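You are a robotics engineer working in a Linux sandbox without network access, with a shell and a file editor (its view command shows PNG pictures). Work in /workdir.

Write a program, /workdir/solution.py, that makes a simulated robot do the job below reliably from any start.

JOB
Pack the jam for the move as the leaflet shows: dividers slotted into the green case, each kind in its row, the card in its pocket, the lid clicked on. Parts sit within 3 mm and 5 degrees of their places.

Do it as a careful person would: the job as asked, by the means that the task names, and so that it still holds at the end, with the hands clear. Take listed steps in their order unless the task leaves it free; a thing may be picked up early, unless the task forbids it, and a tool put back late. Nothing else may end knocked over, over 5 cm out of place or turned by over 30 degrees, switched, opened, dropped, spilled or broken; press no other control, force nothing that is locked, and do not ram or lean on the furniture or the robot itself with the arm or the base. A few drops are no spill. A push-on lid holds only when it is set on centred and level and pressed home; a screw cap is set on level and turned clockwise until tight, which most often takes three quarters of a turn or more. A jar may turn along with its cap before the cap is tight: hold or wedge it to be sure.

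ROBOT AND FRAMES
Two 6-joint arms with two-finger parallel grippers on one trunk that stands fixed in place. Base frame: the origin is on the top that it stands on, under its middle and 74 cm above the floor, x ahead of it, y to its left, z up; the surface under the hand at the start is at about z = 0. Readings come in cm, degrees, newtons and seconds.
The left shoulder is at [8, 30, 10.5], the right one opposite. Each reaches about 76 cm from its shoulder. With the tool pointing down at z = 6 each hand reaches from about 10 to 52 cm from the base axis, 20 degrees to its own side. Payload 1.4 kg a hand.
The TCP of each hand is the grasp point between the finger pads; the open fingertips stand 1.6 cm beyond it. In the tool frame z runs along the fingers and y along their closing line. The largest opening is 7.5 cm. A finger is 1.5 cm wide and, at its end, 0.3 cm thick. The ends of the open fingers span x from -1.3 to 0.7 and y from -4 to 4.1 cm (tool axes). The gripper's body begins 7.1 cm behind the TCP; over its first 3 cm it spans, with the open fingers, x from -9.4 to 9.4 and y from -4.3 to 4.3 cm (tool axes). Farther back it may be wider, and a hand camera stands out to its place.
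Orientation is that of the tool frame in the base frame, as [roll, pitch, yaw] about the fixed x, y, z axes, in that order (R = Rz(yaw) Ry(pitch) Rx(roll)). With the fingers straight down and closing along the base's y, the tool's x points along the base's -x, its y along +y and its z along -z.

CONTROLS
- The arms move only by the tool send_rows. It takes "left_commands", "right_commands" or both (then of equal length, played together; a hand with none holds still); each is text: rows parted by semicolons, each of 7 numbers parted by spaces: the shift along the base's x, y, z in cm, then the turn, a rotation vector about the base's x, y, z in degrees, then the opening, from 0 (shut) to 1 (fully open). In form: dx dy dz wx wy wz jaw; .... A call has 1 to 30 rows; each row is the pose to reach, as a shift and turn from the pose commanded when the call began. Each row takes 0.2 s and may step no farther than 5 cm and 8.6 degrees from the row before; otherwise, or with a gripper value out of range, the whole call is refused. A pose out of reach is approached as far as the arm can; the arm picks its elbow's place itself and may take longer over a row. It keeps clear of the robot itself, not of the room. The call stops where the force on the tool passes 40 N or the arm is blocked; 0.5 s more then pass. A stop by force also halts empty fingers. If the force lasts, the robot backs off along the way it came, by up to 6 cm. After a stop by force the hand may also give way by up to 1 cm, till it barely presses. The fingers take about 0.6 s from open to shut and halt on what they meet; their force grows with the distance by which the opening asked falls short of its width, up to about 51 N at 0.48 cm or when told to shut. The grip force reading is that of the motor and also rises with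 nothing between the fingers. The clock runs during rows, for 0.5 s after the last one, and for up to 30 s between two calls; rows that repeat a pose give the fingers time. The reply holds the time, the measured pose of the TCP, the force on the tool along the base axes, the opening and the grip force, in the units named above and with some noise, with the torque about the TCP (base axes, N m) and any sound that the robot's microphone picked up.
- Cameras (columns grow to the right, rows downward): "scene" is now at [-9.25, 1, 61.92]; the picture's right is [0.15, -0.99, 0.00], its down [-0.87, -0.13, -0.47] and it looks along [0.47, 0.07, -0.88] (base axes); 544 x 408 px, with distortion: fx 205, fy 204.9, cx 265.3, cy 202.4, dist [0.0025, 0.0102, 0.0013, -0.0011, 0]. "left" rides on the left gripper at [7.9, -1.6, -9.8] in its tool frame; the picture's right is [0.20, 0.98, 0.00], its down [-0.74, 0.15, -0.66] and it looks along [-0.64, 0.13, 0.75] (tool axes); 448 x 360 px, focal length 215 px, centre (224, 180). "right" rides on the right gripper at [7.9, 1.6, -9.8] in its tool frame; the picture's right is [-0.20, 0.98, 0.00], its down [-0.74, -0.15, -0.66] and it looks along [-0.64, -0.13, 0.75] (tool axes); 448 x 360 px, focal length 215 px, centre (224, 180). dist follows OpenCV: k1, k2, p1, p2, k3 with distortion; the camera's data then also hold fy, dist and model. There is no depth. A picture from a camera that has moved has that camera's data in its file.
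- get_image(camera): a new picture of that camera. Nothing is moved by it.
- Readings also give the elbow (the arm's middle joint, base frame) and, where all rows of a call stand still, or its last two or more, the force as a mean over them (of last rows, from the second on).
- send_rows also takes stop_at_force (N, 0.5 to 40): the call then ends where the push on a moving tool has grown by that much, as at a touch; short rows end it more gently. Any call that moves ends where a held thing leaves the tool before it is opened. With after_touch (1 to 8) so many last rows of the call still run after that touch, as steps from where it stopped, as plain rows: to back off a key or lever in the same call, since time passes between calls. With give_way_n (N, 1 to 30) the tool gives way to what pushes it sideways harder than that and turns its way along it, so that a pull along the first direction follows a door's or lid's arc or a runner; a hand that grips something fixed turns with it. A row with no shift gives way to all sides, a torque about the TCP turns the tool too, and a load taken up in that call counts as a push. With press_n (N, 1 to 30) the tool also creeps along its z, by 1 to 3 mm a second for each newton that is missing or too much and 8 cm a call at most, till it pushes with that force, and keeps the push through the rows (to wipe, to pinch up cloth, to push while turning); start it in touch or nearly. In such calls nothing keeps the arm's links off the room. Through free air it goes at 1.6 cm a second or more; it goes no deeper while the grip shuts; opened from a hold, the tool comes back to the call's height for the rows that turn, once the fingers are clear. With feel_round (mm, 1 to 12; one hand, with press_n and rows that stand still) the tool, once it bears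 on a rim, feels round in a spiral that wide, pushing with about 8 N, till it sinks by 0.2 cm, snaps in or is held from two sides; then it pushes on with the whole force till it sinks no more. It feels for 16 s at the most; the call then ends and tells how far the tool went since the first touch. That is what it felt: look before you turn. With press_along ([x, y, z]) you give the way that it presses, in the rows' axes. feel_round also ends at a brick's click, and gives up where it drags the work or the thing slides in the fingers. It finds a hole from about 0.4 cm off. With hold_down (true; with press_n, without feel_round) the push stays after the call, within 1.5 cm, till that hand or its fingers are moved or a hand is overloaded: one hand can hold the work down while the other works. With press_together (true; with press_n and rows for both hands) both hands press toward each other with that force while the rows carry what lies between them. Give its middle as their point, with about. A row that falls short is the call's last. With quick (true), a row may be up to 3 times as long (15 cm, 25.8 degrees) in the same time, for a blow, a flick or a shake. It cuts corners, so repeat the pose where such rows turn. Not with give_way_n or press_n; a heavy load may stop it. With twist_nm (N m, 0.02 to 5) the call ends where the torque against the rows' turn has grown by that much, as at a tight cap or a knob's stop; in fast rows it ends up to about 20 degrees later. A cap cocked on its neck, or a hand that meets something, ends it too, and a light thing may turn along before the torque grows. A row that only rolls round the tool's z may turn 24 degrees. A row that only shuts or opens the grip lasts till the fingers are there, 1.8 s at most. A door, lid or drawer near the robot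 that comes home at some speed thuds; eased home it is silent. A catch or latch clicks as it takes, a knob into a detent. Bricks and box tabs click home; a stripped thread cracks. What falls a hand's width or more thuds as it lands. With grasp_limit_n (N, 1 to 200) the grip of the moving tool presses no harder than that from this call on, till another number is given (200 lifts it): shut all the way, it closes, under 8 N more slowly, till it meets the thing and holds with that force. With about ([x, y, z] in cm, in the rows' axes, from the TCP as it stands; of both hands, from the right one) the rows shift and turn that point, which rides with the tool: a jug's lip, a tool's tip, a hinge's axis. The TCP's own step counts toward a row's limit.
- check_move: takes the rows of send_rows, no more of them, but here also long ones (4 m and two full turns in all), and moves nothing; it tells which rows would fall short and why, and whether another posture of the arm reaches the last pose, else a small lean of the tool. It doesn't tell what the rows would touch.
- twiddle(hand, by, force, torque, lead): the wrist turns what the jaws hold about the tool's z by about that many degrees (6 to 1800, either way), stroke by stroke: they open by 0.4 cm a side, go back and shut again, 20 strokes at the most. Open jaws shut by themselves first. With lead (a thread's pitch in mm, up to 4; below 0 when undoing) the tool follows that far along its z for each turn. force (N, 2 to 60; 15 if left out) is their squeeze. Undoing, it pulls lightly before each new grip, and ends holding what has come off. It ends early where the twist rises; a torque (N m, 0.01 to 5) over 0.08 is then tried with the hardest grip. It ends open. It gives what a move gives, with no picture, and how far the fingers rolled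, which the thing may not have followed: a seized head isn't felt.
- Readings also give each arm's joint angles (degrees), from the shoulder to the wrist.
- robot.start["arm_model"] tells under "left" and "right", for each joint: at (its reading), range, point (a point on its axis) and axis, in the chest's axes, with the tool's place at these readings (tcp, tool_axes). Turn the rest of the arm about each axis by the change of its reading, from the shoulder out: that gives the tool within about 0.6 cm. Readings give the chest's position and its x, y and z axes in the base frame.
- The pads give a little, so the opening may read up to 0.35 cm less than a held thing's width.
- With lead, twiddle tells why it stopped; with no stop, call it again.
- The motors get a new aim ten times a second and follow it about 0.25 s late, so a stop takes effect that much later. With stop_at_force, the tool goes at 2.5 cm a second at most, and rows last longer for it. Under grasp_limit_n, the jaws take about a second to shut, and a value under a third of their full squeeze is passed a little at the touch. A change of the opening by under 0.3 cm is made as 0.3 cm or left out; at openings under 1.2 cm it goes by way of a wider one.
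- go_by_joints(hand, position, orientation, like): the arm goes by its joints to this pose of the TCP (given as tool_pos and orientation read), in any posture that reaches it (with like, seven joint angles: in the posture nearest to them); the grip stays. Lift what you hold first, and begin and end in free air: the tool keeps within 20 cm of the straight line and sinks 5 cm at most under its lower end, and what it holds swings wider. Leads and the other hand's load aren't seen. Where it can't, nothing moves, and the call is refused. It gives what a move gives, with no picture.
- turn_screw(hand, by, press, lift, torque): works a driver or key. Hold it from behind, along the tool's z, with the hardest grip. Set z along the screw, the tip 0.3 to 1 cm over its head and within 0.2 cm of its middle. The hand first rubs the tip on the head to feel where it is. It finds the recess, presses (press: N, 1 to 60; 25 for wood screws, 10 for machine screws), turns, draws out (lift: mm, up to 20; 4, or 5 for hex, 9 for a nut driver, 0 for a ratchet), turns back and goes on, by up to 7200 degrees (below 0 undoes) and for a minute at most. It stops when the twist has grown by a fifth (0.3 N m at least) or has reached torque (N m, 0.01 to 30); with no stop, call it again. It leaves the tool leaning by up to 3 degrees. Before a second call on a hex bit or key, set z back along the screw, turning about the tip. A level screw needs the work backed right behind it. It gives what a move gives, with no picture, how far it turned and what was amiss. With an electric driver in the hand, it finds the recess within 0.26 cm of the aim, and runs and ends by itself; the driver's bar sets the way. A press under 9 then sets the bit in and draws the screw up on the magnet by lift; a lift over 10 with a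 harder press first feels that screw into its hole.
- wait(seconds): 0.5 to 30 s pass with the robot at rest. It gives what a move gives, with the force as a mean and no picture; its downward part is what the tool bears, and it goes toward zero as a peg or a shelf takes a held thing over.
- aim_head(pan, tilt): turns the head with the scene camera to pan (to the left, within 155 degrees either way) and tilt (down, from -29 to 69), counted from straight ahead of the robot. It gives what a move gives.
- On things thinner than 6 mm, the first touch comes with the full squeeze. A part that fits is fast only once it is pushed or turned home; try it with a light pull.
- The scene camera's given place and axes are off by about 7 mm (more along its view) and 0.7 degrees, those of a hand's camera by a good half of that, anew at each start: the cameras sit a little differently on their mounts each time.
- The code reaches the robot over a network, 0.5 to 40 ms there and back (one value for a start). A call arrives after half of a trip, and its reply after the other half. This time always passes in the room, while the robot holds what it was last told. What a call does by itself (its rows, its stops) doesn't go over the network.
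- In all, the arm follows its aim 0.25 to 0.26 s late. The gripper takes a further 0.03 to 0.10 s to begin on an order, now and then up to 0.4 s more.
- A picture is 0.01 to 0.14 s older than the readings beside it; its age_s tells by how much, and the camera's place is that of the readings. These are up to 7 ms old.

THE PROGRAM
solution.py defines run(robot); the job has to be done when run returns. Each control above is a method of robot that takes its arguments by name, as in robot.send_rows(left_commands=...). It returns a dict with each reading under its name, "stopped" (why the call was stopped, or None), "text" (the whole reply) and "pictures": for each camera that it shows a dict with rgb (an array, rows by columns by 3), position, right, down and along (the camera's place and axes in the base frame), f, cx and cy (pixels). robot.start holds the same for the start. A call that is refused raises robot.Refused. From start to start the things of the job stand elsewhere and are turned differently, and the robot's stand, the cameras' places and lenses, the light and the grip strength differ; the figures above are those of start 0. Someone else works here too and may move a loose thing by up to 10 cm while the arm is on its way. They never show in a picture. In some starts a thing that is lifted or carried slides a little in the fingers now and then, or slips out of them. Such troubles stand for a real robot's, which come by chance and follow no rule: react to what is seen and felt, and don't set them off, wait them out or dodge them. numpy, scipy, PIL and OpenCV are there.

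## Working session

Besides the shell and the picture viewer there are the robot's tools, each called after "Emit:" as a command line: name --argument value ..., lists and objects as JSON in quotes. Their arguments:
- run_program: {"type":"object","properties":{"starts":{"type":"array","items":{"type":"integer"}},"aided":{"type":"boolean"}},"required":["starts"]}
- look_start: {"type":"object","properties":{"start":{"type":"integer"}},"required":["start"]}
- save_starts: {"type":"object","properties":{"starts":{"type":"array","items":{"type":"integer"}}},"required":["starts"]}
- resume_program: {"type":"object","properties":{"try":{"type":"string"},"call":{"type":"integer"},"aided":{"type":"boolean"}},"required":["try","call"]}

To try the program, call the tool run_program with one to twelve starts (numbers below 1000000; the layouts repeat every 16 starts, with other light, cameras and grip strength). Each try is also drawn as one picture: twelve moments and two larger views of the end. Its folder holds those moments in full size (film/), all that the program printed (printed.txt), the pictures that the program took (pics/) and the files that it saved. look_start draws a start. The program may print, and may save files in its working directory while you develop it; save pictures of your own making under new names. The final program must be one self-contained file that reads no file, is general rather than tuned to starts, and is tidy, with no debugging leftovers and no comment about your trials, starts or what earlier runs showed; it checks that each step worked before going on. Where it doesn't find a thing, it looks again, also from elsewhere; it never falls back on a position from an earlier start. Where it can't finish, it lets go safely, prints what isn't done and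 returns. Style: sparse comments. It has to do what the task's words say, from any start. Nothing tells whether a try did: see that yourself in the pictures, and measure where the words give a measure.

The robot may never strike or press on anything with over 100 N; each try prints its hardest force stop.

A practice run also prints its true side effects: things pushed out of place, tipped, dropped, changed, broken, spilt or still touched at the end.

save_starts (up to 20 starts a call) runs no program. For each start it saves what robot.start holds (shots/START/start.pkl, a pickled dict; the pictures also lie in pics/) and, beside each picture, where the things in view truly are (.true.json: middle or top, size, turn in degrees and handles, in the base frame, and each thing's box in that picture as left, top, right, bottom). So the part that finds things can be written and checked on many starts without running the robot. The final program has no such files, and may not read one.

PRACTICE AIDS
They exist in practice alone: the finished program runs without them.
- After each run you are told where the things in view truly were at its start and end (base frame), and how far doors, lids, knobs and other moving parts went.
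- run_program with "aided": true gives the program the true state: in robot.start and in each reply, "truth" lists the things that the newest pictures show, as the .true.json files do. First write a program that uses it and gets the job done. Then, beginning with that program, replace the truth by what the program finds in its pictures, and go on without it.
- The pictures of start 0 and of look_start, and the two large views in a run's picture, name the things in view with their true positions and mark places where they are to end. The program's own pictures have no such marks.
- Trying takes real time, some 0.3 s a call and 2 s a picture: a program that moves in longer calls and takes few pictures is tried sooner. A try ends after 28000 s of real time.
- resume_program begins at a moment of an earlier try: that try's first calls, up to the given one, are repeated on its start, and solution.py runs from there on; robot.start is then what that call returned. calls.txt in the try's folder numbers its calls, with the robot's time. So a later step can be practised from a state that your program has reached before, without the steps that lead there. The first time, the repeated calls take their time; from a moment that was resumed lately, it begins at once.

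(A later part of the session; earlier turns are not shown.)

Emit:
run_program --starts '[76,34,53,60,78,79,80,81,82,83,84,85]' --aided true

```text
start 76: the program ran to its end; ended at 128 s after 79 calls; force stops 0; side effects: none; picture: runs/043_start76/film.png
truly, at the start (base frame, cm): jam case middle [30.8, -1.0, 2.6], turned -1.0 degrees; white divider middle [23.4, -15.0, 3.0], turned 175.0 degrees; blue divider middle [22.9, -20.9, 3.0], turned 175.0 degrees; white divider middle [23.2, -17.9, 3.0], turned 175.0 degrees; blue divider middle [22.6, -23.9, 3.0], turned 175.0 degrees; fragile card middle [22.3, -26.9, 4.2], turned 175.0 degrees; cherry jam jar middle [29.4, 21.0, 3.4], turned 129.0 degrees; cherry jam jar middle [18.3, 18.6, 3.4], turned -166.0 degrees; cherry jam jar middle [34.5, 29.4, 3.4], turned -64.0 degrees; peach jam jar middle [43.7, 29.7, 3.4], turned -126.0 degrees; peach jam jar middle [19.9, 26.3, 3.4], turned 78.0 degrees; peach jam jar middle [33.5, 38.4, 3.4], turned -8.0 degrees; fig jam jar middle [24.5, 48.6, 3.4], turned 90.0 degrees; fig jam jar middle [19.0, 37.9, 3.4], turned 179.0 degrees; fig jam jar middle [37.3, 48.9, 3.4], turned -77.0 degrees; clear lid middle [42.5, -41.5, 2.8], turned -13.0 degrees
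truly, at the end (base frame, cm): jam case middle [30.8, -1.0, 2.6], turned -1.0 degrees; white divider middle [23.4, -15.0, 3.0], turned 175.0 degrees; blue divider middle [22.9, -20.9, 3.0], turned 175.0 degrees; white divider middle [23.2, -17.9, 3.0], turned 175.0 degrees; blue divider middle [22.6, -23.9, 3.0], turned 175.0 degrees; fragile card middle [22.3, -26.9, 4.2], turned 175.0 degrees; cherry jam jar middle [29.4, 21.0, 3.4], turned 129.0 degrees; cherry jam jar middle [18.3, 18.6, 3.4], turned -166.0 degrees; cherry jam jar middle [34.5, 29.4, 3.4], turned -64.0 degrees; peach jam jar middle [43.7, 29.7, 3.4], turned -126.0 degrees; peach jam jar middle [19.9, 26.3, 3.4], turned 78.0 degrees; peach jam jar middle [33.5, 38.4, 3.4], turned -8.0 degrees; fig jam jar middle [24.5, 48.6, 3.4], turned 90.0 degrees; fig jam jar middle [19.0, 37.9, 3.4], turned 179.0 degrees; fig jam jar middle [37.3, 48.9, 3.4], turned -77.0 degrees; clear lid middle [42.5, -41.5, 2.8], turned -13.0 degrees
GIVE UP the case is not found
FINAL  w1379 b2115 w1640 b2414 f1822 cj1558 cj1293 cj2412 pj3033 pj2651 pj3890 fj5480 fj4400 fj5531 c4296
 0 drops 0 troubles
END t=128/166

start 34: the program ran to its end; ended at 69 s after 49 calls; force stops 0; side effects: none; picture: runs/043_start34/film.png
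truly, at the start (base frame, cm): jam case middle [37.5, -16.7, 2.6], turned 13.0 degrees; white divider middle [34.5, -33.7, 3.0], turned -166.0 degrees; blue divider middle [36.0, -39.5, 3.0], turned -166.0 degrees; white divider middle [35.3, -36.6, 3.0], turned -166.0 degrees; blue divider middle [36.8, -42.4, 3.0], turned -166.0 degrees; fragile card middle [37.5, -45.3, 4.2], turned -166.0 degrees; cherry jam jar middle [21.6, 24.3, 3.4], turned 51.0 degrees; cherry jam jar middle [18.8, -10.5, 3.4], turned -86.0 degrees; cherry jam jar middle [35.5, 7.9, 3.4], turned -13.0 degrees; peach jam jar middle [8.7, 5.9, 3.4], turned 17.0 degrees; peach jam jar middle [59.4, 9.5, 3.4], turned -24.0 degrees; peach jam jar middle [18.1, 0.9, 3.4], turned -10.0 degrees; fig jam jar middle [37.1, -0.2, 3.4], turned -88.0 degrees; fig jam jar middle [30.7, 31.1, 3.4], turned 121.0 degrees; fig jam jar middle [38.9, 17.2, 3.4], turned 42.0 degrees; clear lid middle [33.6, -62.6, 2.8], turned 9.0 degrees
truly, at the end (base frame, cm): jam case middle [37.5, -16.7, 2.6], turned 13.0 degrees; white divider middle [34.5, -33.7, 3.0], turned -166.0 degrees; blue divider middle [36.0, -39.5, 3.0], turned -166.0 degrees; white divider middle [35.3, -36.6, 3.0], turned -166.0 degrees; blue divider middle [36.8, -42.4, 3.0], turned -166.0 degrees; fragile card middle [37.5, -45.3, 4.2], turned -166.0 degrees; cherry jam jar middle [21.6, 24.3, 3.4], turned 51.0 degrees; cherry jam jar middle [18.8, -10.5, 3.4], turned -86.0 degrees; cherry jam jar middle [35.5, 7.9, 3.4], turned -13.0 degrees; peach jam jar middle [8.7, 5.9, 3.4], turned 17.0 degrees; peach jam jar middle [59.4, 9.5, 3.4], turned -24.0 degrees; peach jam jar middle [18.1, 0.9, 3.4], turned -10.0 degrees; fig jam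 jar middle [37.1, -0.2, 3.4], turned -88.0 degrees; fig jam jar middle [30.7, 31.1, 3.4], turned 121.0 degrees; fig jam jar middle [38.9, 17.2, 3.4], turned 42.0 degrees; clear lid middle [33.6, -62.6, 2.8], turned 9.0 degrees
GIVE UP the left hand cannot get a view
FINAL  w1513 b2277 w1782 b2573 f1928 cj3703 cj387 cj1807 pj2791 pj2013 pj2110 fj2163 fj5344 fj3812 c4684
 0 drops 0 troubles
END t=68/77

start 53: the program ran to its end; ended at 69 s after 49 calls; force stops 0; side effects: none; picture: runs/043_start53/film.png
truly, at the start (base frame, cm): jam case middle [24.5, -16.1, 2.6], turned -72.0 degrees; white divider middle [31.9, -34.1, 3.0], turned 170.0 degrees; blue divider middle [30.9, -40.0, 3.0], turned 170.0 degrees; white divider middle [31.4, -37.0, 3.0], turned 170.0 degrees; blue divider middle [30.4, -42.9, 3.0], turned 170.0 degrees; cherry jam jar middle [38.6, 30.6, 3.4], turned 168.0 degrees; cherry jam jar middle [35.4, 9.0, 3.4], turned 51.0 degrees; cherry jam jar middle [48.1, 17.7, 3.4], turned -122.0 degrees; peach jam jar middle [9.0, 11.8, 3.4], turned 18.0 degrees; peach jam jar middle [32.9, 1.1, 3.4], turned -75.0 degrees; peach jam jar middle [34.3, 21.9, 3.4], turned 45.0 degrees; fig jam jar middle [44.4, -1.5, 3.4], turned 108.0 degrees; fig jam jar middle [44.7, -24.3, 3.4], turned 134.0 degrees; fig jam jar middle [44.8, -11.4, 3.4], turned 54.0 degrees; clear lid middle [34.8, -63.2, 2.8], turned 178.0 degrees; slotted block middle [30.9, -40.0, 1.1], turned -100.0 degrees
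truly, at the end (base frame, cm): jam case middle [24.5, -16.1, 2.6], turned -72.0 degrees; white divider middle [31.9, -34.1, 3.0], turned 170.0 degrees; blue divider middle [30.9, -40.0, 3.0], turned 170.0 degrees; white divider middle [31.4, -37.0, 3.0], turned 170.0 degrees; blue divider middle [30.4, -42.9, 3.0], turned 170.0 degrees; fragile card middle [29.9, -45.9, 4.2], turned 170.0 degrees; cherry jam jar middle [38.6, 30.6, 3.4], turned 168.0 degrees; cherry jam jar middle [35.4, 9.0, 3.4], turned 51.0 degrees; cherry jam jar middle [48.1, 17.7, 3.4], turned -122.0 degrees; peach jam jar middle [9.0, 11.8, 3.4], turned 18.0 degrees; peach jam jar middle [32.9, 1.1, 3.4], turned -75.0 degrees; peach jam jar middle [34.3, 21.9, 3.4], turned 45.0 degrees; fig jam jar middle [44.4, -1.5, 3.4], turned 108.0 degrees; fig jam jar middle [44.7, -24.3, 3.4], turned 134.0 degrees; fig jam jar middle [44.8, -11.4, 3.4], turned 54.0 degrees; clear lid middle [34.8, -63.2, 2.8], turned 178.0 degrees
GIVE UP the left hand cannot get a view
FINAL  w1952 b2184 w2215 b2458 f3054 cj2138 cj1196 cj2642 pj697 pj1286 pj2059 fj2880 fj2209 fj2612 c4848
 0 drops 0 troubles
END t=69/78

start 60: the program ran to its end; ended at 283 s after 164 calls; force stops 0; side effects: none; picture: runs/043_start60/film.png
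truly, at the start (base frame, cm): jam case middle [30.8, -1.0, 2.6], turned -1.0 degrees; white divider middle [23.4, -15.0, 3.0], turned 175.0 degrees; blue divider middle [22.9, -20.9, 3.0], turned 175.0 degrees; white divider middle [23.2, -17.9, 3.0], turned 175.0 degrees; blue divider middle [22.6, -23.9, 3.0], turned 175.0 degrees; fragile card middle [22.3, -26.9, 4.2], turned 175.0 degrees; cherry jam jar middle [29.4, 21.0, 3.4], turned 129.0 degrees; cherry jam jar middle [18.3, 18.6, 3.4], turned -166.0 degrees; cherry jam jar middle [34.5, 29.4, 3.4], turned -64.0 degrees; peach jam jar middle [43.7, 29.7, 3.4], turned -126.0 degrees; peach jam jar middle [19.9, 26.3, 3.4], turned 78.0 degrees; peach jam jar middle [33.5, 38.4, 3.4], turned -8.0 degrees; fig jam jar middle [24.5, 48.6, 3.4], turned 90.0 degrees; fig jam jar middle [37.3, 48.9, 3.4], turned -77.0 degrees; clear lid middle [42.5, -41.5, 2.8], turned -13.0 degrees; slotted block middle [22.9, -20.9, 1.1], turned -95.0 degrees
truly, at the end (base frame, cm): jam case middle [30.8, -1.0, 2.6], turned -1.0 degrees; white divider middle [23.4, -15.0, 3.0], turned 175.0 degrees; blue divider middle [22.9, -20.9, 3.0], turned 175.0 degrees; white divider middle [23.2, -17.9, 3.0], turned 175.0 degrees; blue divider middle [22.6, -23.9, 3.0], turned 175.0 degrees; fragile card middle [22.3, -26.9, 4.2], turned 175.0 degrees; cherry jam jar middle [29.4, 21.0, 3.4], turned 129.0 degrees; cherry jam jar middle [18.3, 18.6, 3.4], turned -166.0 degrees; cherry jam jar middle [34.5, 29.4, 3.4], turned -64.0 degrees; peach jam jar middle [43.7, 29.7, 3.4], turned -126.0 degrees; peach jam jar middle [19.9, 26.3, 3.4], turned 78.0 degrees; peach jam jar middle [33.5, 38.4, 3.4], turned -8.0 degrees; fig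 jam jar middle [24.5, 48.6, 3.4], turned 90.0 degrees; fig jam jar middle [19.0, 37.9, 3.4], turned 179.0 degrees; fig jam jar middle [37.3, 48.9, 3.4], turned -77.0 degrees; clear lid middle [42.5, -41.5, 2.8], turned -13.0 degrees
GIVE UP the case is not found
FINAL  w1379 b2115 w1640 b2414 f1822 cj1558 cj1293 cj2412 pj3033 pj2651 pj3890 fj5480 fj4400 fj5531 c4296
 0 drops 0 troubles
END t=283/310

start 78: the program ran to its end; ended at 274 s after 164 calls; force stops 0; side effects: none; picture: runs/043_start78/film.png
truly, at the start (base frame, cm): jam case middle [33.4, 7.0, 2.6], turned -90.0 degrees; white divider middle [34.3, -7.7, 3.0], turned -162.0 degrees; blue divider middle [36.1, -13.4, 3.0], turned -162.0 degrees; white divider middle [35.2, -10.6, 3.0], turned -162.0 degrees; blue divider middle [37.0, -16.3, 3.0], turned -162.0 degrees; fragile card middle [37.9, -19.1, 4.2], turned -162.0 degrees; cherry jam jar middle [9.6, 16.9, 3.4], turned 102.0 degrees; cherry jam jar middle [22.0, 26.7, 3.4], turned -81.0 degrees; cherry jam jar middle [46.9, 32.0, 3.4], turned 24.0 degrees; peach jam jar middle [19.3, 54.4, 3.4], turned -94.0 degrees; peach jam jar middle [38.1, 23.9, 3.4], turned -127.0 degrees; peach jam jar middle [38.4, 43.2, 3.4], turned 165.0 degrees; fig jam jar middle [46.5, 21.5, 3.4], turned 158.0 degrees; fig jam jar middle [21.0, 35.7, 3.4], turned -29.0 degrees; clear lid middle [28.2, -35.2, 2.8], turned -96.0 degrees; slotted block middle [36.1, -13.4, 1.1], turned -72.0 degrees
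truly, at the end (base frame, cm): jam case middle [33.4, 7.0, 2.6], turned -90.0 degrees; white divider middle [34.3, -7.7, 3.0], turned -162.0 degrees; blue divider middle [36.1, -13.4, 3.0], turned -162.0 degrees; white divider middle [35.2, -10.6, 3.0], turned -162.0 degrees; blue divider middle [37.0, -16.3, 3.0], turned -162.0 degrees; fragile card middle [37.9, -19.1, 4.2], turned -162.0 degrees; cherry jam jar middle [9.6, 16.9, 3.4], turned 102.0 degrees; cherry jam jar middle [22.0, 26.7, 3.4], turned -81.0 degrees; cherry jam jar middle [46.9, 32.0, 3.4], turned 24.0 degrees; peach jam jar middle [19.3, 54.4, 3.4], turned -94.0 degrees; peach jam jar middle [38.1, 23.9, 3.4], turned -127.0 degrees; peach jam jar middle [38.4, 43.2, 3.4], turned 165.0 degrees; fig jam jar middle [46.5, 21.5, 3.4], turned 158.0 degrees; fig jam jar middle [21.0, 35.7, 3.4], turned -29.0 degrees; fig jam jar middle [23.6, 45.7, 3.4], turned -70.0 degrees; clear lid middle [28.2, -35.2, 2.8], turned -96.0 degrees
GIVE UP the case is not found
FINAL  w1494 b1758 w1769 b2057 f2972 cj3036 cj1802 cj715 pj1471 pj420 pj449 fj1860 fj716 fj521 c4282
 0 drops 0 troubles
END t=274/290

start 79: the program ran to its end; ended at 278 s after 164 calls; force stops 0; side effects: none; picture: runs/043_start79/film.png
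truly, at the start (base frame, cm): jam case middle [36.0, 2.5, 2.6], turned -105.0 degrees; white divider middle [37.6, -13.8, 3.0], turned 173.0 degrees; blue divider middle [36.9, -19.8, 3.0], turned 173.0 degrees; white divider middle [37.3, -16.8, 3.0], turned 173.0 degrees; blue divider middle [36.5, -22.7, 3.0], turned 173.0 degrees; fragile card middle [36.2, -25.7, 4.2], turned 173.0 degrees; cherry jam jar middle [17.5, 2.9, 3.4], turned 113.0 degrees; cherry jam jar middle [37.2, 39.7, 3.4], turned -3.0 degrees; peach jam jar middle [42.6, 19.8, 3.4], turned 165.0 degrees; peach jam jar middle [42.1, 28.3, 3.4], turned 162.0 degrees; peach jam jar middle [38.9, 48.5, 3.4], turned 147.0 degrees; fig jam jar middle [14.4, 17.0, 3.4], turned 89.0 degrees; fig jam jar middle [20.3, 31.6, 3.4], turned 20.0 degrees; fig jam jar middle [29.0, 23.9, 3.4], turned -33.0 degrees; clear lid middle [43.0, -42.2, 2.8], turned -66.0 degrees; slotted block middle [36.9, -19.8, 1.1], turned -97.0 degrees
truly, at the end (base frame, cm): jam case middle [36.0, 2.5, 2.6], turned -105.0 degrees; white divider middle [37.6, -13.8, 3.0], turned 173.0 degrees; blue divider middle [36.9, -19.8, 3.0], turned 173.0 degrees; white divider middle [37.3, -16.8, 3.0], turned 173.0 degrees; blue divider middle [36.5, -22.7, 3.0], turned 173.0 degrees; fragile card middle [36.2, -25.7, 4.2], turned 173.0 degrees; cherry jam jar middle [24.2, 42.5, 3.4], turned 117.0 degrees; cherry jam jar middle [17.5, 2.9, 3.4], turned 113.0 degrees; cherry jam jar middle [37.2, 39.7, 3.4], turned -3.0 degrees; peach jam jar middle [42.6, 19.8, 3.4], turned 165.0 degrees; peach jam jar middle [42.1, 28.3, 3.4], turned 162.0 degrees; peach jam jar middle [38.9, 48.5, 3.4], turned 147.0 degrees; fig jam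 jar middle [14.4, 17.0, 3.4], turned 89.0 degrees; fig jam jar middle [20.3, 31.6, 3.4], turned 20.0 degrees; fig jam jar middle [29.0, 23.9, 3.4], turned -33.0 degrees; clear lid middle [43.0, -42.2, 2.8], turned -66.0 degrees
GIVE UP the case is not found
FINAL  w1549 b1933 w1851 b2221 f3217 cj2825 cj2452 cj1500 pj154 pj324 pj992 fj1948 fj1741 fj711 c4522
 0 drops 0 troubles
END t=278/289

start 80: the program ran to its end; ended at 273 s after 164 calls; force stops 0; side effects: none; picture: runs/043_start80/film.png
truly, at the start (base frame, cm): jam case middle [27.1, 15.1, 2.6], turned -90.0 degrees; white divider middle [36.7, -4.5, 3.0], turned 155.0 degrees; blue divider middle [34.2, -9.9, 3.0], turned 155.0 degrees; white divider middle [35.4, -7.2, 3.0], turned 155.0 degrees; blue divider middle [32.9, -12.7, 3.0], turned 155.0 degrees; fragile card middle [31.6, -15.4, 4.2], turned 155.0 degrees; cherry jam jar middle [24.1, 32.4, 3.4], turned -98.0 degrees; cherry jam jar middle [43.3, 37.4, 3.4], turned 53.0 degrees; peach jam jar middle [34.2, 34.0, 3.4], turned -115.0 degrees; peach jam jar middle [14.2, 47.1, 3.4], turned -55.0 degrees; peach jam jar middle [34.7, 46.8, 3.4], turned -75.0 degrees; fig jam jar middle [0.3, 18.0, 3.4], turned -115.0 degrees; fig jam jar middle [25.7, 54.9, 3.4], turned 25.0 degrees; fig jam jar middle [10.9, 9.5, 3.4], turned -38.0 degrees; clear lid middle [27.7, -33.6, 2.8], turned -169.0 degrees; slotted block middle [34.2, -9.9, 1.1], turned -115.0 degrees
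truly, at the end (base frame, cm): jam case middle [27.1, 15.1, 2.6], turned -90.0 degrees; white divider middle [36.7, -4.5, 3.0], turned 155.0 degrees; blue divider middle [34.2, -9.9, 3.0], turned 155.0 degrees; white divider middle [35.4, -7.2, 3.0], turned 155.0 degrees; blue divider middle [32.9, -12.7, 3.0], turned 155.0 degrees; fragile card middle [31.6, -15.4, 4.2], turned 155.0 degrees; cherry jam jar middle [24.1, 32.4, 3.4], turned -98.0 degrees; cherry jam jar middle [23.8, 41.5, 3.4], turned 169.0 degrees; cherry jam jar middle [43.3, 37.4, 3.4], turned 53.0 degrees; peach jam jar middle [34.2, 34.0, 3.4], turned -115.0 degrees; peach jam jar middle [34.7, 46.8, 3.4], turned -75.0 degrees; fig jam jar middle [0.3, 18.0, 3.4], turned -115.0 degrees; fig jam jar middle [25.7, 54.9, 3.4], turned 25.0 degrees; fig jam jar middle [10.9, 9.5, 3.4], turned -38.0 degrees; clear lid middle [27.7, -33.6, 2.8], turned -169.0 degrees
GIVE UP the case is not found
FINAL  w2052 b2299 w2280 b2539 f3365 cj952 cj1020 cj979 pj662 pj735 fj2170 fj420 fj1091 c4890
 0 drops 0 troubles
END t=273/286

start 81: the program ran to its end; ended at 70 s after 49 calls; force stops 0; side effects: none; picture: runs/043_start81/film.png
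truly, at the start (base frame, cm): jam case middle [35.5, -16.2, 2.6], turned -90.0 degrees; white divider middle [28.3, -30.8, 3.0], turned -178.0 degrees; blue divider middle [28.5, -36.8, 3.0], turned -178.0 degrees; white divider middle [28.4, -33.8, 3.0], turned -178.0 degrees; blue divider middle [28.6, -39.8, 3.0], turned -178.0 degrees; fragile card middle [28.7, -42.8, 4.2], turned -178.0 degrees; cherry jam jar middle [38.1, -0.1, 3.4], turned -13.0 degrees; cherry jam jar middle [18.0, -21.1, 3.4], turned 46.0 degrees; cherry jam jar middle [29.0, 7.3, 3.4], turned 109.0 degrees; peach jam jar middle [43.3, 15.8, 3.4], turned -120.0 degrees; peach jam jar middle [21.5, 30.2, 3.4], turned -65.0 degrees; peach jam jar middle [8.3, 12.3, 3.4], turned -13.0 degrees; fig jam jar middle [46.0, 5.5, 3.4], turned -18.0 degrees; fig jam jar middle [58.1, 12.4, 3.4], turned 179.0 degrees; fig jam jar middle [20.6, -13.1, 3.4], turned -95.0 degrees; clear lid middle [37.4, -62.9, 2.8], turned 140.0 degrees
truly, at the end (base frame, cm): jam case middle [35.5, -16.2, 2.6], turned -90.0 degrees; white divider middle [28.3, -30.8, 3.0], turned -178.0 degrees; blue divider middle [28.5, -36.8, 3.0], turned -178.0 degrees; white divider middle [28.4, -33.8, 3.0], turned -178.0 degrees; blue divider middle [28.6, -39.8, 3.0], turned -178.0 degrees; fragile card middle [28.7, -42.8, 4.2], turned -178.0 degrees; cherry jam jar middle [38.1, -0.1, 3.4], turned -13.0 degrees; cherry jam jar middle [18.0, -21.1, 3.4], turned 46.0 degrees; cherry jam jar middle [29.0, 7.3, 3.4], turned 109.0 degrees; peach jam jar middle [43.3, 15.8, 3.4], turned -120.0 degrees; peach jam jar middle [21.5, 30.2, 3.4], turned -65.0 degrees; peach jam jar middle [8.3, 12.3, 3.4], turned -13.0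 degrees; fig jam jar middle [46.0, 5.5, 3.4], turned -18.0 degrees; fig jam jar middle [58.1, 12.4, 3.4], turned 179.0 degrees; fig jam jar middle [20.6, -13.1, 3.4], turned -95.0 degrees; clear lid middle [37.4, -62.9, 2.8], turned 140.0 degrees
GIVE UP the left hand cannot get a view
FINAL  w1539 b1922 w1823 b2197 f2676 cj423 cj2402 cj1301 pj763 pj1463 pj2782 fj1592 fj2792 fj1001 c4692
 0 drops 0 troubles
END t=70/77

start 82: the program ran to its end; ended at 255 s after 147 calls; force stops 0; side effects: none; picture: runs/043_start82/film.png
truly, at the start (base frame, cm): jam case middle [37.5, -16.7, 2.6], turned 13.0 degrees; white divider middle [34.5, -33.7, 3.0], turned -166.0 degrees; blue divider middle [36.0, -39.5, 3.0], turned -166.0 degrees; white divider middle [35.3, -36.6, 3.0], turned -166.0 degrees; blue divider middle [36.8, -42.4, 3.0], turned -166.0 degrees; fragile card middle [37.5, -45.3, 4.2], turned -166.0 degrees; cherry jam jar middle [21.6, 24.3, 3.4], turned 51.0 degrees; cherry jam jar middle [18.8, -10.5, 3.4], turned -86.0 degrees; cherry jam jar middle [35.5, 7.9, 3.4], turned -13.0 degrees; peach jam jar middle [8.7, 5.9, 3.4], turned 17.0 degrees; peach jam jar middle [59.4, 9.5, 3.4], turned -24.0 degrees; peach jam jar middle [18.1, 0.9, 3.4], turned -10.0 degrees; fig jam jar middle [37.1, -0.2, 3.4], turned -88.0 degrees; fig jam jar middle [30.7, 31.1, 3.4], turned 121.0 degrees; fig jam jar middle [38.9, 17.2, 3.4], turned 42.0 degrees; clear lid middle [33.6, -62.6, 2.8], turned 9.0 degrees
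truly, at the end (base frame, cm): jam case middle [37.5, -16.7, 2.6], turned 13.0 degrees; white divider middle [34.5, -33.7, 3.0], turned -166.0 degrees; blue divider middle [36.0, -39.5, 3.0], turned -166.0 degrees; white divider middle [35.3, -36.6, 3.0], turned -166.0 degrees; blue divider middle [36.8, -42.4, 3.0], turned -166.0 degrees; fragile card middle [37.5, -45.3, 4.2], turned -166.0 degrees; cherry jam jar middle [21.6, 24.3, 3.4], turned 51.0 degrees; cherry jam jar middle [18.8, -10.5, 3.4], turned -86.0 degrees; cherry jam jar middle [35.5, 7.9, 3.4], turned -13.0 degrees; peach jam jar middle [8.7, 5.9, 3.4], turned 17.0 degrees; peach jam jar middle [59.4, 9.5, 3.4], turned -24.0 degrees; peach jam jar middle [18.1, 0.9, 3.4], turned -10.0 degrees; fig jam jar middle [37.1, -0.2, 3.4], turned -88.0 degrees; fig jam jar middle [30.7, 31.1, 3.4], turned 121.0 degrees; fig jam jar middle [38.9, 17.2, 3.4], turned 42.0 degrees; clear lid middle [33.6, -62.6, 2.8], turned 9.0 degrees
GIVE UP the case is not found
FINAL  w1513 b2277 w1782 b2573 f1928 cj3703 cj387 cj1807 pj2791 pj2013 pj2110 fj2163 fj5344 fj3812 c4684
 0 drops 0 troubles
END t=255/282

start 83: the program ran to its end; ended at 253 s after 162 calls; force stops 0; side effects: none; picture: runs/043_start83/film.png
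truly, at the start (base frame, cm): jam case middle [35.4, -3.4, 2.6], turned 89.0 degrees; white divider middle [39.4, -20.6, 3.0], turned 176.0 degrees; blue divider middle [39.1, -26.6, 3.0], turned 176.0 degrees; white divider middle [39.2, -23.6, 3.0], turned 176.0 degrees; blue divider middle [38.9, -29.6, 3.0], turned 176.0 degrees; fragile card middle [38.7, -32.6, 4.2], turned 176.0 degrees; cherry jam jar middle [25.6, 34.2, 3.4], turned 83.0 degrees; cherry jam jar middle [33.6, 11.9, 3.4], turned 15.0 degrees; cherry jam jar middle [38.1, 36.8, 3.4], turned -149.0 degrees; peach jam jar middle [28.5, 24.7, 3.4], turned 140.0 degrees; peach jam jar middle [54.7, 18.9, 3.4], turned -16.0 degrees; peach jam jar middle [51.0, 36.2, 3.4], turned -102.0 degrees; fig jam jar middle [43.4, 12.2, 3.4], turned 139.0 degrees; fig jam jar middle [17.4, -18.1, 3.4], turned 58.0 degrees; fig jam jar middle [5.8, 8.4, 3.4], turned 96.0 degrees; clear lid middle [34.4, -52.2, 2.8], turned 47.0 degrees
truly, at the end (base frame, cm): jam case middle [35.4, -3.4, 2.6], turned 89.0 degrees; white divider middle [39.4, -20.6, 3.0], turned 176.0 degrees; blue divider middle [39.1, -26.6, 3.0], turned 176.0 degrees; white divider middle [39.2, -23.6, 3.0], turned 176.0 degrees; blue divider middle [38.9, -29.6, 3.0], turned 176.0 degrees; fragile card middle [38.7, -32.6, 4.2], turned 176.0 degrees; cherry jam jar middle [25.6, 34.2, 3.4], turned 83.0 degrees; cherry jam jar middle [33.6, 11.9, 3.4], turned 15.0 degrees; cherry jam jar middle [38.1, 36.8, 3.4], turned -149.0 degrees; peach jam jar middle [28.5, 24.7, 3.4], turned 140.0 degrees; peach jam jar middle [54.7, 18.9, 3.4], turned -16.0 degrees; peach jam jar middle [51.0, 36.2, 3.4], turned -102.0 degrees; fig jam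 jar middle [43.4, 12.2, 3.4], turned 139.0 degrees; fig jam jar middle [17.4, -18.1, 3.4], turned 58.0 degrees; fig jam jar middle [5.8, 8.4, 3.4], turned 96.0 degrees; clear lid middle [34.4, -52.2, 2.8], turned 47.0 degrees
GIVE UP the case is not found
FINAL  w1724 b2073 w2022 b2363 f2973 cj446 cj507 cj857 pj697 pj1954 pj1558 fj315 fj2320 fj3511 c4901
 0 drops 0 troubles
END t=253/267

start 84: the program ran to its end; ended at 237 s after 147 calls; force stops 0; side effects: none; picture: runs/043_start84/film.png
truly, at the start (base frame, cm): jam case middle [36.6, -21.4, 2.6], turned -82.0 degrees; white divider middle [27.6, -35.6, 3.0], turned -178.0 degrees; blue divider middle [27.8, -41.6, 3.0], turned -178.0 degrees; white divider middle [27.7, -38.6, 3.0], turned -178.0 degrees; blue divider middle [27.9, -44.6, 3.0], turned -178.0 degrees; cherry jam jar middle [16.0, 2.6, 3.4], turned 96.0 degrees; cherry jam jar middle [24.9, -2.3, 3.4], turned -9.0 degrees; cherry jam jar middle [46.3, -5.6, 3.4], turned -121.0 degrees; peach jam jar middle [9.3, 11.7, 3.4], turned 85.0 degrees; peach jam jar middle [18.5, -17.7, 3.4], turned 131.0 degrees; peach jam jar middle [35.2, -4.4, 3.4], turned 62.0 degrees; fig jam jar middle [41.2, 10.9, 3.4], turned -87.0 degrees; fig jam jar middle [54.5, 15.2, 3.4], turned -18.0 degrees; fig jam jar middle [28.1, 5.3, 3.4], turned 110.0 degrees; clear lid middle [31.8, -65.1, 2.8], turned -72.0 degrees; slotted block middle [27.8, -41.6, 1.1], turned -88.0 degrees
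truly, at the end (base frame, cm): jam case middle [36.6, -21.4, 2.6], turned -82.0 degrees; white divider middle [27.6, -35.6, 3.0], turned -178.0 degrees; blue divider middle [27.8, -41.6, 3.0], turned -178.0 degrees; white divider middle [27.7, -38.6, 3.0], turned -178.0 degrees; blue divider middle [27.9, -44.6, 3.0], turned -178.0 degrees; fragile card middle [28.0, -47.6, 4.2], turned -178.0 degrees; cherry jam jar middle [16.0, 2.6, 3.4], turned 96.0 degrees; cherry jam jar middle [24.9, -2.3, 3.4], turned -9.0 degrees; cherry jam jar middle [46.3, -5.6, 3.4], turned -121.0 degrees; peach jam jar middle [9.3, 11.7, 3.4], turned 85.0 degrees; peach jam jar middle [18.5, -17.7, 3.4], turned 131.0 degrees; peach jam jar middle [35.2, -4.4, 3.4], turned 62.0 degrees; fig jam jar middle [41.2, 10.9, 3.4], turned -87.0 degrees; fig jam jar middle [54.5, 15.2, 3.4], turned -18.0 degrees; fig jam jar middle [28.1, 5.3, 3.4], turned 110.0 degrees; clear lid middle [31.8, -65.1, 2.8], turned -72.0 degrees
GIVE UP the case is not found
FINAL  w1540 b1994 w1811 b2256 f2487 cj2374 cj1569 cj588 pj2306 pj1802 pj87 fj1447 fj2817 fj201 c4433
 0 drops 0 troubles
END t=237/254

start 85: the program ran to its end; ended at 70 s after 49 calls; force stops 0; side effects: none; picture: runs/043_start85/film.png
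truly, at the start (base frame, cm): jam case middle [24.5, -16.1, 2.6], turned -72.0 degrees; white divider middle [31.9, -34.1, 3.0], turned 170.0 degrees; blue divider middle [30.9, -40.0, 3.0], turned 170.0 degrees; white divider middle [31.4, -37.0, 3.0], turned 170.0 degrees; blue divider middle [30.4, -42.9, 3.0], turned 170.0 degrees; cherry jam jar middle [38.6, 30.6, 3.4], turned 168.0 degrees; cherry jam jar middle [35.4, 9.0, 3.4], turned 51.0 degrees; cherry jam jar middle [48.1, 17.7, 3.4], turned -122.0 degrees; peach jam jar middle [9.0, 11.8, 3.4], turned 18.0 degrees; peach jam jar middle [32.9, 1.1, 3.4], turned -75.0 degrees; peach jam jar middle [34.3, 21.9, 3.4], turned 45.0 degrees; fig jam jar middle [44.4, -1.5, 3.4], turned 108.0 degrees; fig jam jar middle [44.7, -24.3, 3.4], turned 134.0 degrees; fig jam jar middle [44.8, -11.4, 3.4], turned 54.0 degrees; clear lid middle [34.8, -63.2, 2.8], turned 178.0 degrees; slotted block middle [30.9, -40.0, 1.1], turned -100.0 degrees
truly, at the end (base frame, cm): jam case middle [24.5, -16.1, 2.6], turned -72.0 degrees; white divider middle [31.9, -34.1, 3.0], turned 170.0 degrees; blue divider middle [30.9, -40.0, 3.0], turned 170.0 degrees; white divider middle [31.4, -37.0, 3.0], turned 170.0 degrees; blue divider middle [30.4, -42.9, 3.0], turned 170.0 degrees; fragile card middle [29.9, -45.9, 4.2], turned 170.0 degrees; cherry jam jar middle [38.6, 30.6, 3.4], turned 168.0 degrees; cherry jam jar middle [35.4, 9.0, 3.4], turned 51.0 degrees; cherry jam jar middle [48.1, 17.7, 3.4], turned -122.0 degrees; peach jam jar middle [9.0, 11.8, 3.4], turned 18.0 degrees; peach jam jar middle [32.9, 1.1, 3.4], turned -75.0 degrees; peach jam jar middle [34.3, 21.9, 3.4], turned 45.0 degrees; fig jam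 jar middle [44.4, -1.5, 3.4], turned 108.0 degrees; fig jam jar middle [44.7, -24.3, 3.4], turned 134.0 degrees; fig jam jar middle [44.8, -11.4, 3.4], turned 54.0 degrees; clear lid middle [34.8, -63.2, 2.8], turned 178.0 degrees
GIVE UP the left hand cannot get a view
FINAL  w1952 b2184 w2215 b2458 f3054 cj2138 cj1196 cj2642 pj697 pj1286 pj2059 fj2880 fj2209 fj2612 c4848
 0 drops 0 troubles
END t=70/74
```

```bash
cd /workdir; ls; wc -l src/*.py; grep -n "calibrate_arms" -A60 src/job.py | head -150
```

```text
__pycache__
around.py
att.py
brief.sh
build.sh
crop.py
debug.txt
dev.py
e1.py
e2.py
ed.py
ends
eps.py
jar.py
lint.py
mont.py
old
pics
replay.py
runs
score.py
shots
show.py
solution.py
src
start0
t1.py
t10.py
t11.py
t12.py
t13.py
t14.py
t15.py
t16.py
t17.py
t18.py
t19.py
t2.py
t20.py
t21.py
t22.py
t23.py
t24.py
t25.py
t26.py
t27.py
t28.py
t29.py
t3.py
t30.py
t31.py
t32.py
t33.py
t34.py
t35.py
t36.py
t37.py
t38.py
t39.py
t4.py
t40.py
t41.py
t42.py
t43.py
t44.py
t45.py
t46.py
t47.py
t48.py
t49.py
t5.py
t50.py
t51.py
t52.py
t53.py
t54.py
t55.py
t56.py
t57.py
t58.py
t59.py
t6.py
t60.py
t61.py
t62.py
t63.py
t64.py
t65.py
t66.py
t67.py
t7.py
t8.py
t9.py
v
   309 src/arm.py
   128 src/dbg.py
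    37 src/ex10.py
     1 src/ex11.py
    11 src/ex12.py
     1 src/ex13.py
    43 src/ex3.py
    30 src/ex4.py
     8 src/ex5.py
    14 src/ex6.py
    19 src/ex7.py
    15 src/ex8.py
    23 src/ex9.py
   829 src/job.py
   140 src/kin.py
   195 src/strays.py
   202 src/survey.py
   133 src/things.py
   325 src/vis.py
   165 src/world.py
  2628 total
114:    def calibrate_arms(self):
115-        """A calibration counts only if the scene camera finds the case unmoved after it; returns its last pictures."""
116-        belief, waiting, spot = self.belief, list(self.arms), self.case.xy
117-        for _ in range(6):
118-            prior = belief.save()
119-            done = self.case.known and self.calibrate(waiting[0])
120-            learnt, pictures = belief.save(), self.scene_pictures()
121-            self.seek(pictures, self.case)
122-            last, spot = spot, self.case.xy
123-            if done and self.case.known and norm(spot - last) < 1:
124-                belief.restore(learnt)
125-                waiting.pop(0)
126-            else:
127-                belief.restore(prior)
128-                self.find_case(pictures)
129-            if not waiting:
130-                return pictures
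131-        raise Trouble('the case is not found')
132-
133-    # Planning
134-
135-    def rate(self, arm, tool, upright, clear, width, ignore, way=(0.0,)):
136-        """Cost of tool poses that are reached from distances `way` back, rise `upright`, then to `clear`."""
137-        q = arm.solve(tool[..., None, :, :] @ shift(z=-np.array(way)))
138-        cost = np.maximum(arm.strain(q).max(-1), arm.strain(arm.solve(shift(z=upright) @ tool)))
139-        ok = np.isfinite(cost)
140-        if ok.any():
141-            lean = arm.solve_leaning(shift(z=clear) @ tool[ok], PAD, 3)[1]
142-            with self.supposing({a: a.parking() for a in self.arms if a is not arm}):
143-                room = arm.clearance(q[ok], width, ignore).min(-1)
144-            cost[ok] += (lean / 15) ** 2 + np.where(room > 0, 0.3 / (np.abs(room) + 0.1), np.inf)
145-        return cost + arm.misgiving(tool)
146-
147-    @contextlib.contextmanager
148-    def supposing(self, postures):
149-        before = {arm: arm.q for arm in postures}
150-        for arm in postures:
151-            arm.q = postures[arm]
152-        yield
153-        for arm in before:
154-            arm.q = before[arm]
155-
156-    def rate_usual(self, arm, thing, tool, carrier, upright, clear, width):
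157-        cost = self.rate(arm, tool, upright, clear, width, [thing] + [self.case] * (carrier is self.case))
158-        return np.where((tilt(tool) > 142) | (carrier is None), cost, np.inf)
159-
160-    def opening(self, thing):
161-        return release(usual(thing).width) if thing.carrier is self.case else usual(thing).opening
162-
163-    def rate_pick(self, arm, thing, T=None):
164-        """By turn and grip, for the thing where it is, or at poses T on the table."""
165-        T, carrier = (thing.T, thing.carrier) if T is None else (T, None)
166-        upright = {self.rack: 1.8, self.case: RIM}.get(carrier, 0.6)
167-        return self.rate_usual(arm, thing, usual(thing).at(T), carrier, upright, 6, self.opening(thing))
168-
169-    def rate_put(self, arm, thing, site, held=False):
170-        """By grip, at the best turn; for the grip that the thing is held by, by turn."""
171-        tool = usual(thing).at(site.T, inv(thing.local) if held else None)
172-        return self.rate_usual(arm, thing, tool, site.carrier, site.entry + 0.6 - site.seat,
173-                               site.clear + 1 - site.seat, release(usual(thing).width)).min(-1 if held else -2)
174-
--
736:        pictures = self.calibrate_arms()
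737-        self.head = self.calibrate_head(pictures)
738-        for pic in before + pictures:
739-            pic.T = pic.T @ self.head
740-        self.find_table(pictures)
741-        self.survey(before + pictures)
742-        if not all(thing.known for thing in self.things):
743-            self.look_around()
744-
745-    def look_around(self):
746-        """Finds everything anew; what the parked arms hide is sought with the arms elsewhere."""
747-        pictures, loose = [], [self.lid] + self.plates + self.jars
748-        carriers = {self.case} | {plate.carrier for plate in self.plates} & {self.rack}
749-        for bearing in (100, 45, 0):
750-            for arm in self.arms:
751-                with contextlib.suppress(Trouble):
752-                    self.rise(arm, 9.0 if arm.held else 12.5)
753-                arm.park(bearing)
754-            pictures += self.scene_pictures()
755-            self.survey(pictures)
756-            if all(thing.known for thing in carriers) and all(thing.known or thing.seen for thing in loose):
757-                break
758-        for thing in loose:
759-            if thing.carrier is self.rack and self.rack.seen and not self.rack.known:
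760-                thing.lose()
761-            if not thing.known:
762-                self.locate(thing, pictures)
763-
764-    def fill(self, things, sites):
765-        trouble, troubles = None, 0
766-        for _ in range(10 + 6 * len(sites)):
767-            free = [site for site in sites if not site.thing]
768-            if not free or troubles > 4 + len(sites):
769-                break
770-            try:
771-                if trouble:
772-                    self.recover(trouble, things)
773-                loose = [t for t in things if t in self.present() and all(site.thing is not t for site in sites)]
774-                if not loose or not self.case.known:
775-                    raise Trouble('the %s is not found' % (self.case if loose else things[0]).name)
776-                self.bring([t for t in loose if t.carrier is self.case] or loose, free)
777-                trouble = None
778-            except Trouble as error:
779-                trouble, troubles = error, troubles + 1
780-        if not all(site.thing for site in sites):
781-            raise trouble or Trouble('the %s does not stay in its place' % things[0].name)
782-
783-    def recover(self, trouble, things):
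784-        lost = [thing for thing in self.things if thing.carrier is Table]
785-        if isinstance(trouble, Lost) and trouble.thing is self.rack:
786-            others = any(plate.carrier is self.rack for plate in self.plates if plate not in things)
787-            lost += things + [self.rack] * others
788-        elif isinstance(trouble, Lost):
789-            lost.append(trouble.thing)
790-        for thing in lost:
791-            thing.lose()
792-        self.look_around()
793-
794-    def pack(self, steps):
795-        self.prepare()
796-        contents = [site for _, sites in steps[:-1] for site in sites]
```

```bash
cd /workdir; ls runs | tail -15; cat runs/043_start76/debug.txt | head -80; cat runs/043_start76/printed.txt | head
```

```text
042_start75
042_start76
042_start77
043_start34
043_start53
043_start60
043_start76
043_start78
043_start79
043_start80
043_start81
043_start82
043_start83
043_start84
043_start85
 SEEK case 0.00 True [29.11 -0.33 -1.2 ]
  arrive left 0.27
  arrive right 0.20
  arrive left 0.08
  23 see case [ 0.31 -0.11 -0.03 -1.    0.81  2.68] [-0.03  0.05 -0.79] 0.47/85
  23 see case [-1.72 -0.44 -0.04 -0.94  0.43  1.94] [ 0.63 -0.46 -1.47] 0.90/151
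  arrive left 0.33
  25 see case [ 0.16 -0.04  0.04  0.04  0.06 -0.3 ] [ 0.09 -0.16 -0.18] 0.78/124
  arrive left 0.18
  27 see case [ 0.34 -0.26  0.12 -0.29 -0.22  0.56] [ 0.12 -0.29  0.13] 0.83/137
  arrive left 0.37
  29 see case [ 0.17  0.1   0.    0.04 -0.32 -0.2 ] [ 0.08  0.06 -0.28] 0.73/85
  arrive left 0.23
  31 see case [-0.01  0.03 -0.04  0.08 -0.06  0.18] [-0.02  0.07 -0.01] 0.97/143
  arrive left 0.34
  33 see case [ 0.08 -0.1  -0.12  0.26 -0.01  0.1 ] [ 0.11 -0.11  0.02] 0.87/138
  arrive left 0.28
  35 see case [ 0.07 -0.1  -0.05  0.03 -0.1   0.12] [ 0.09 -0.04 -0.12] 0.79/135
  arrive left 0.20
 SEEK case 0.00 True [ 24.1   -2.59 -30.85]
 SEEK case 0.00 False [29.11 -0.33 -1.2 ]
 SEEK case 0.00 True [29.08 -0.34 -1.18]
 SEEK case 0.00 False [29.11 -0.33 -1.2 ]
 SEEK case 0.00 True [29.13 -0.33 -0.97]
 SEEK case 0.00 False [29.11 -0.33 -1.2 ]
 SEEK case 0.00 True [29.1  -0.32 -1.15]
 SEEK case 0.00 False [29.11 -0.33 -1.2 ]
 SEEK case 0.00 True [29.1  -0.34 -1.16]
 SEEK case 0.00 False [29.11 -0.33 -1.2 ]
 SEEK case 0.00 True [29.1  -0.34 -1.17]
 SEEK case 0.00 False [29.11 -0.33 -1.2 ]
GIVE UP the case is not found
FINAL  w1379 b2115 w1640 b2414 f1822 cj1558 cj1293 cj2412 pj3033 pj2651 pj3890 fj5480 fj4400 fj5531 c4296
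GIVE UP the case is not found
FINAL  w1379 b2115 w1640 b2414 f1822 cj1558 cj1293 cj2412 pj3033 pj2651 pj3890 fj5480 fj4400 fj5531 c4296
 0 drops 0 troubles
END t=128/166
```

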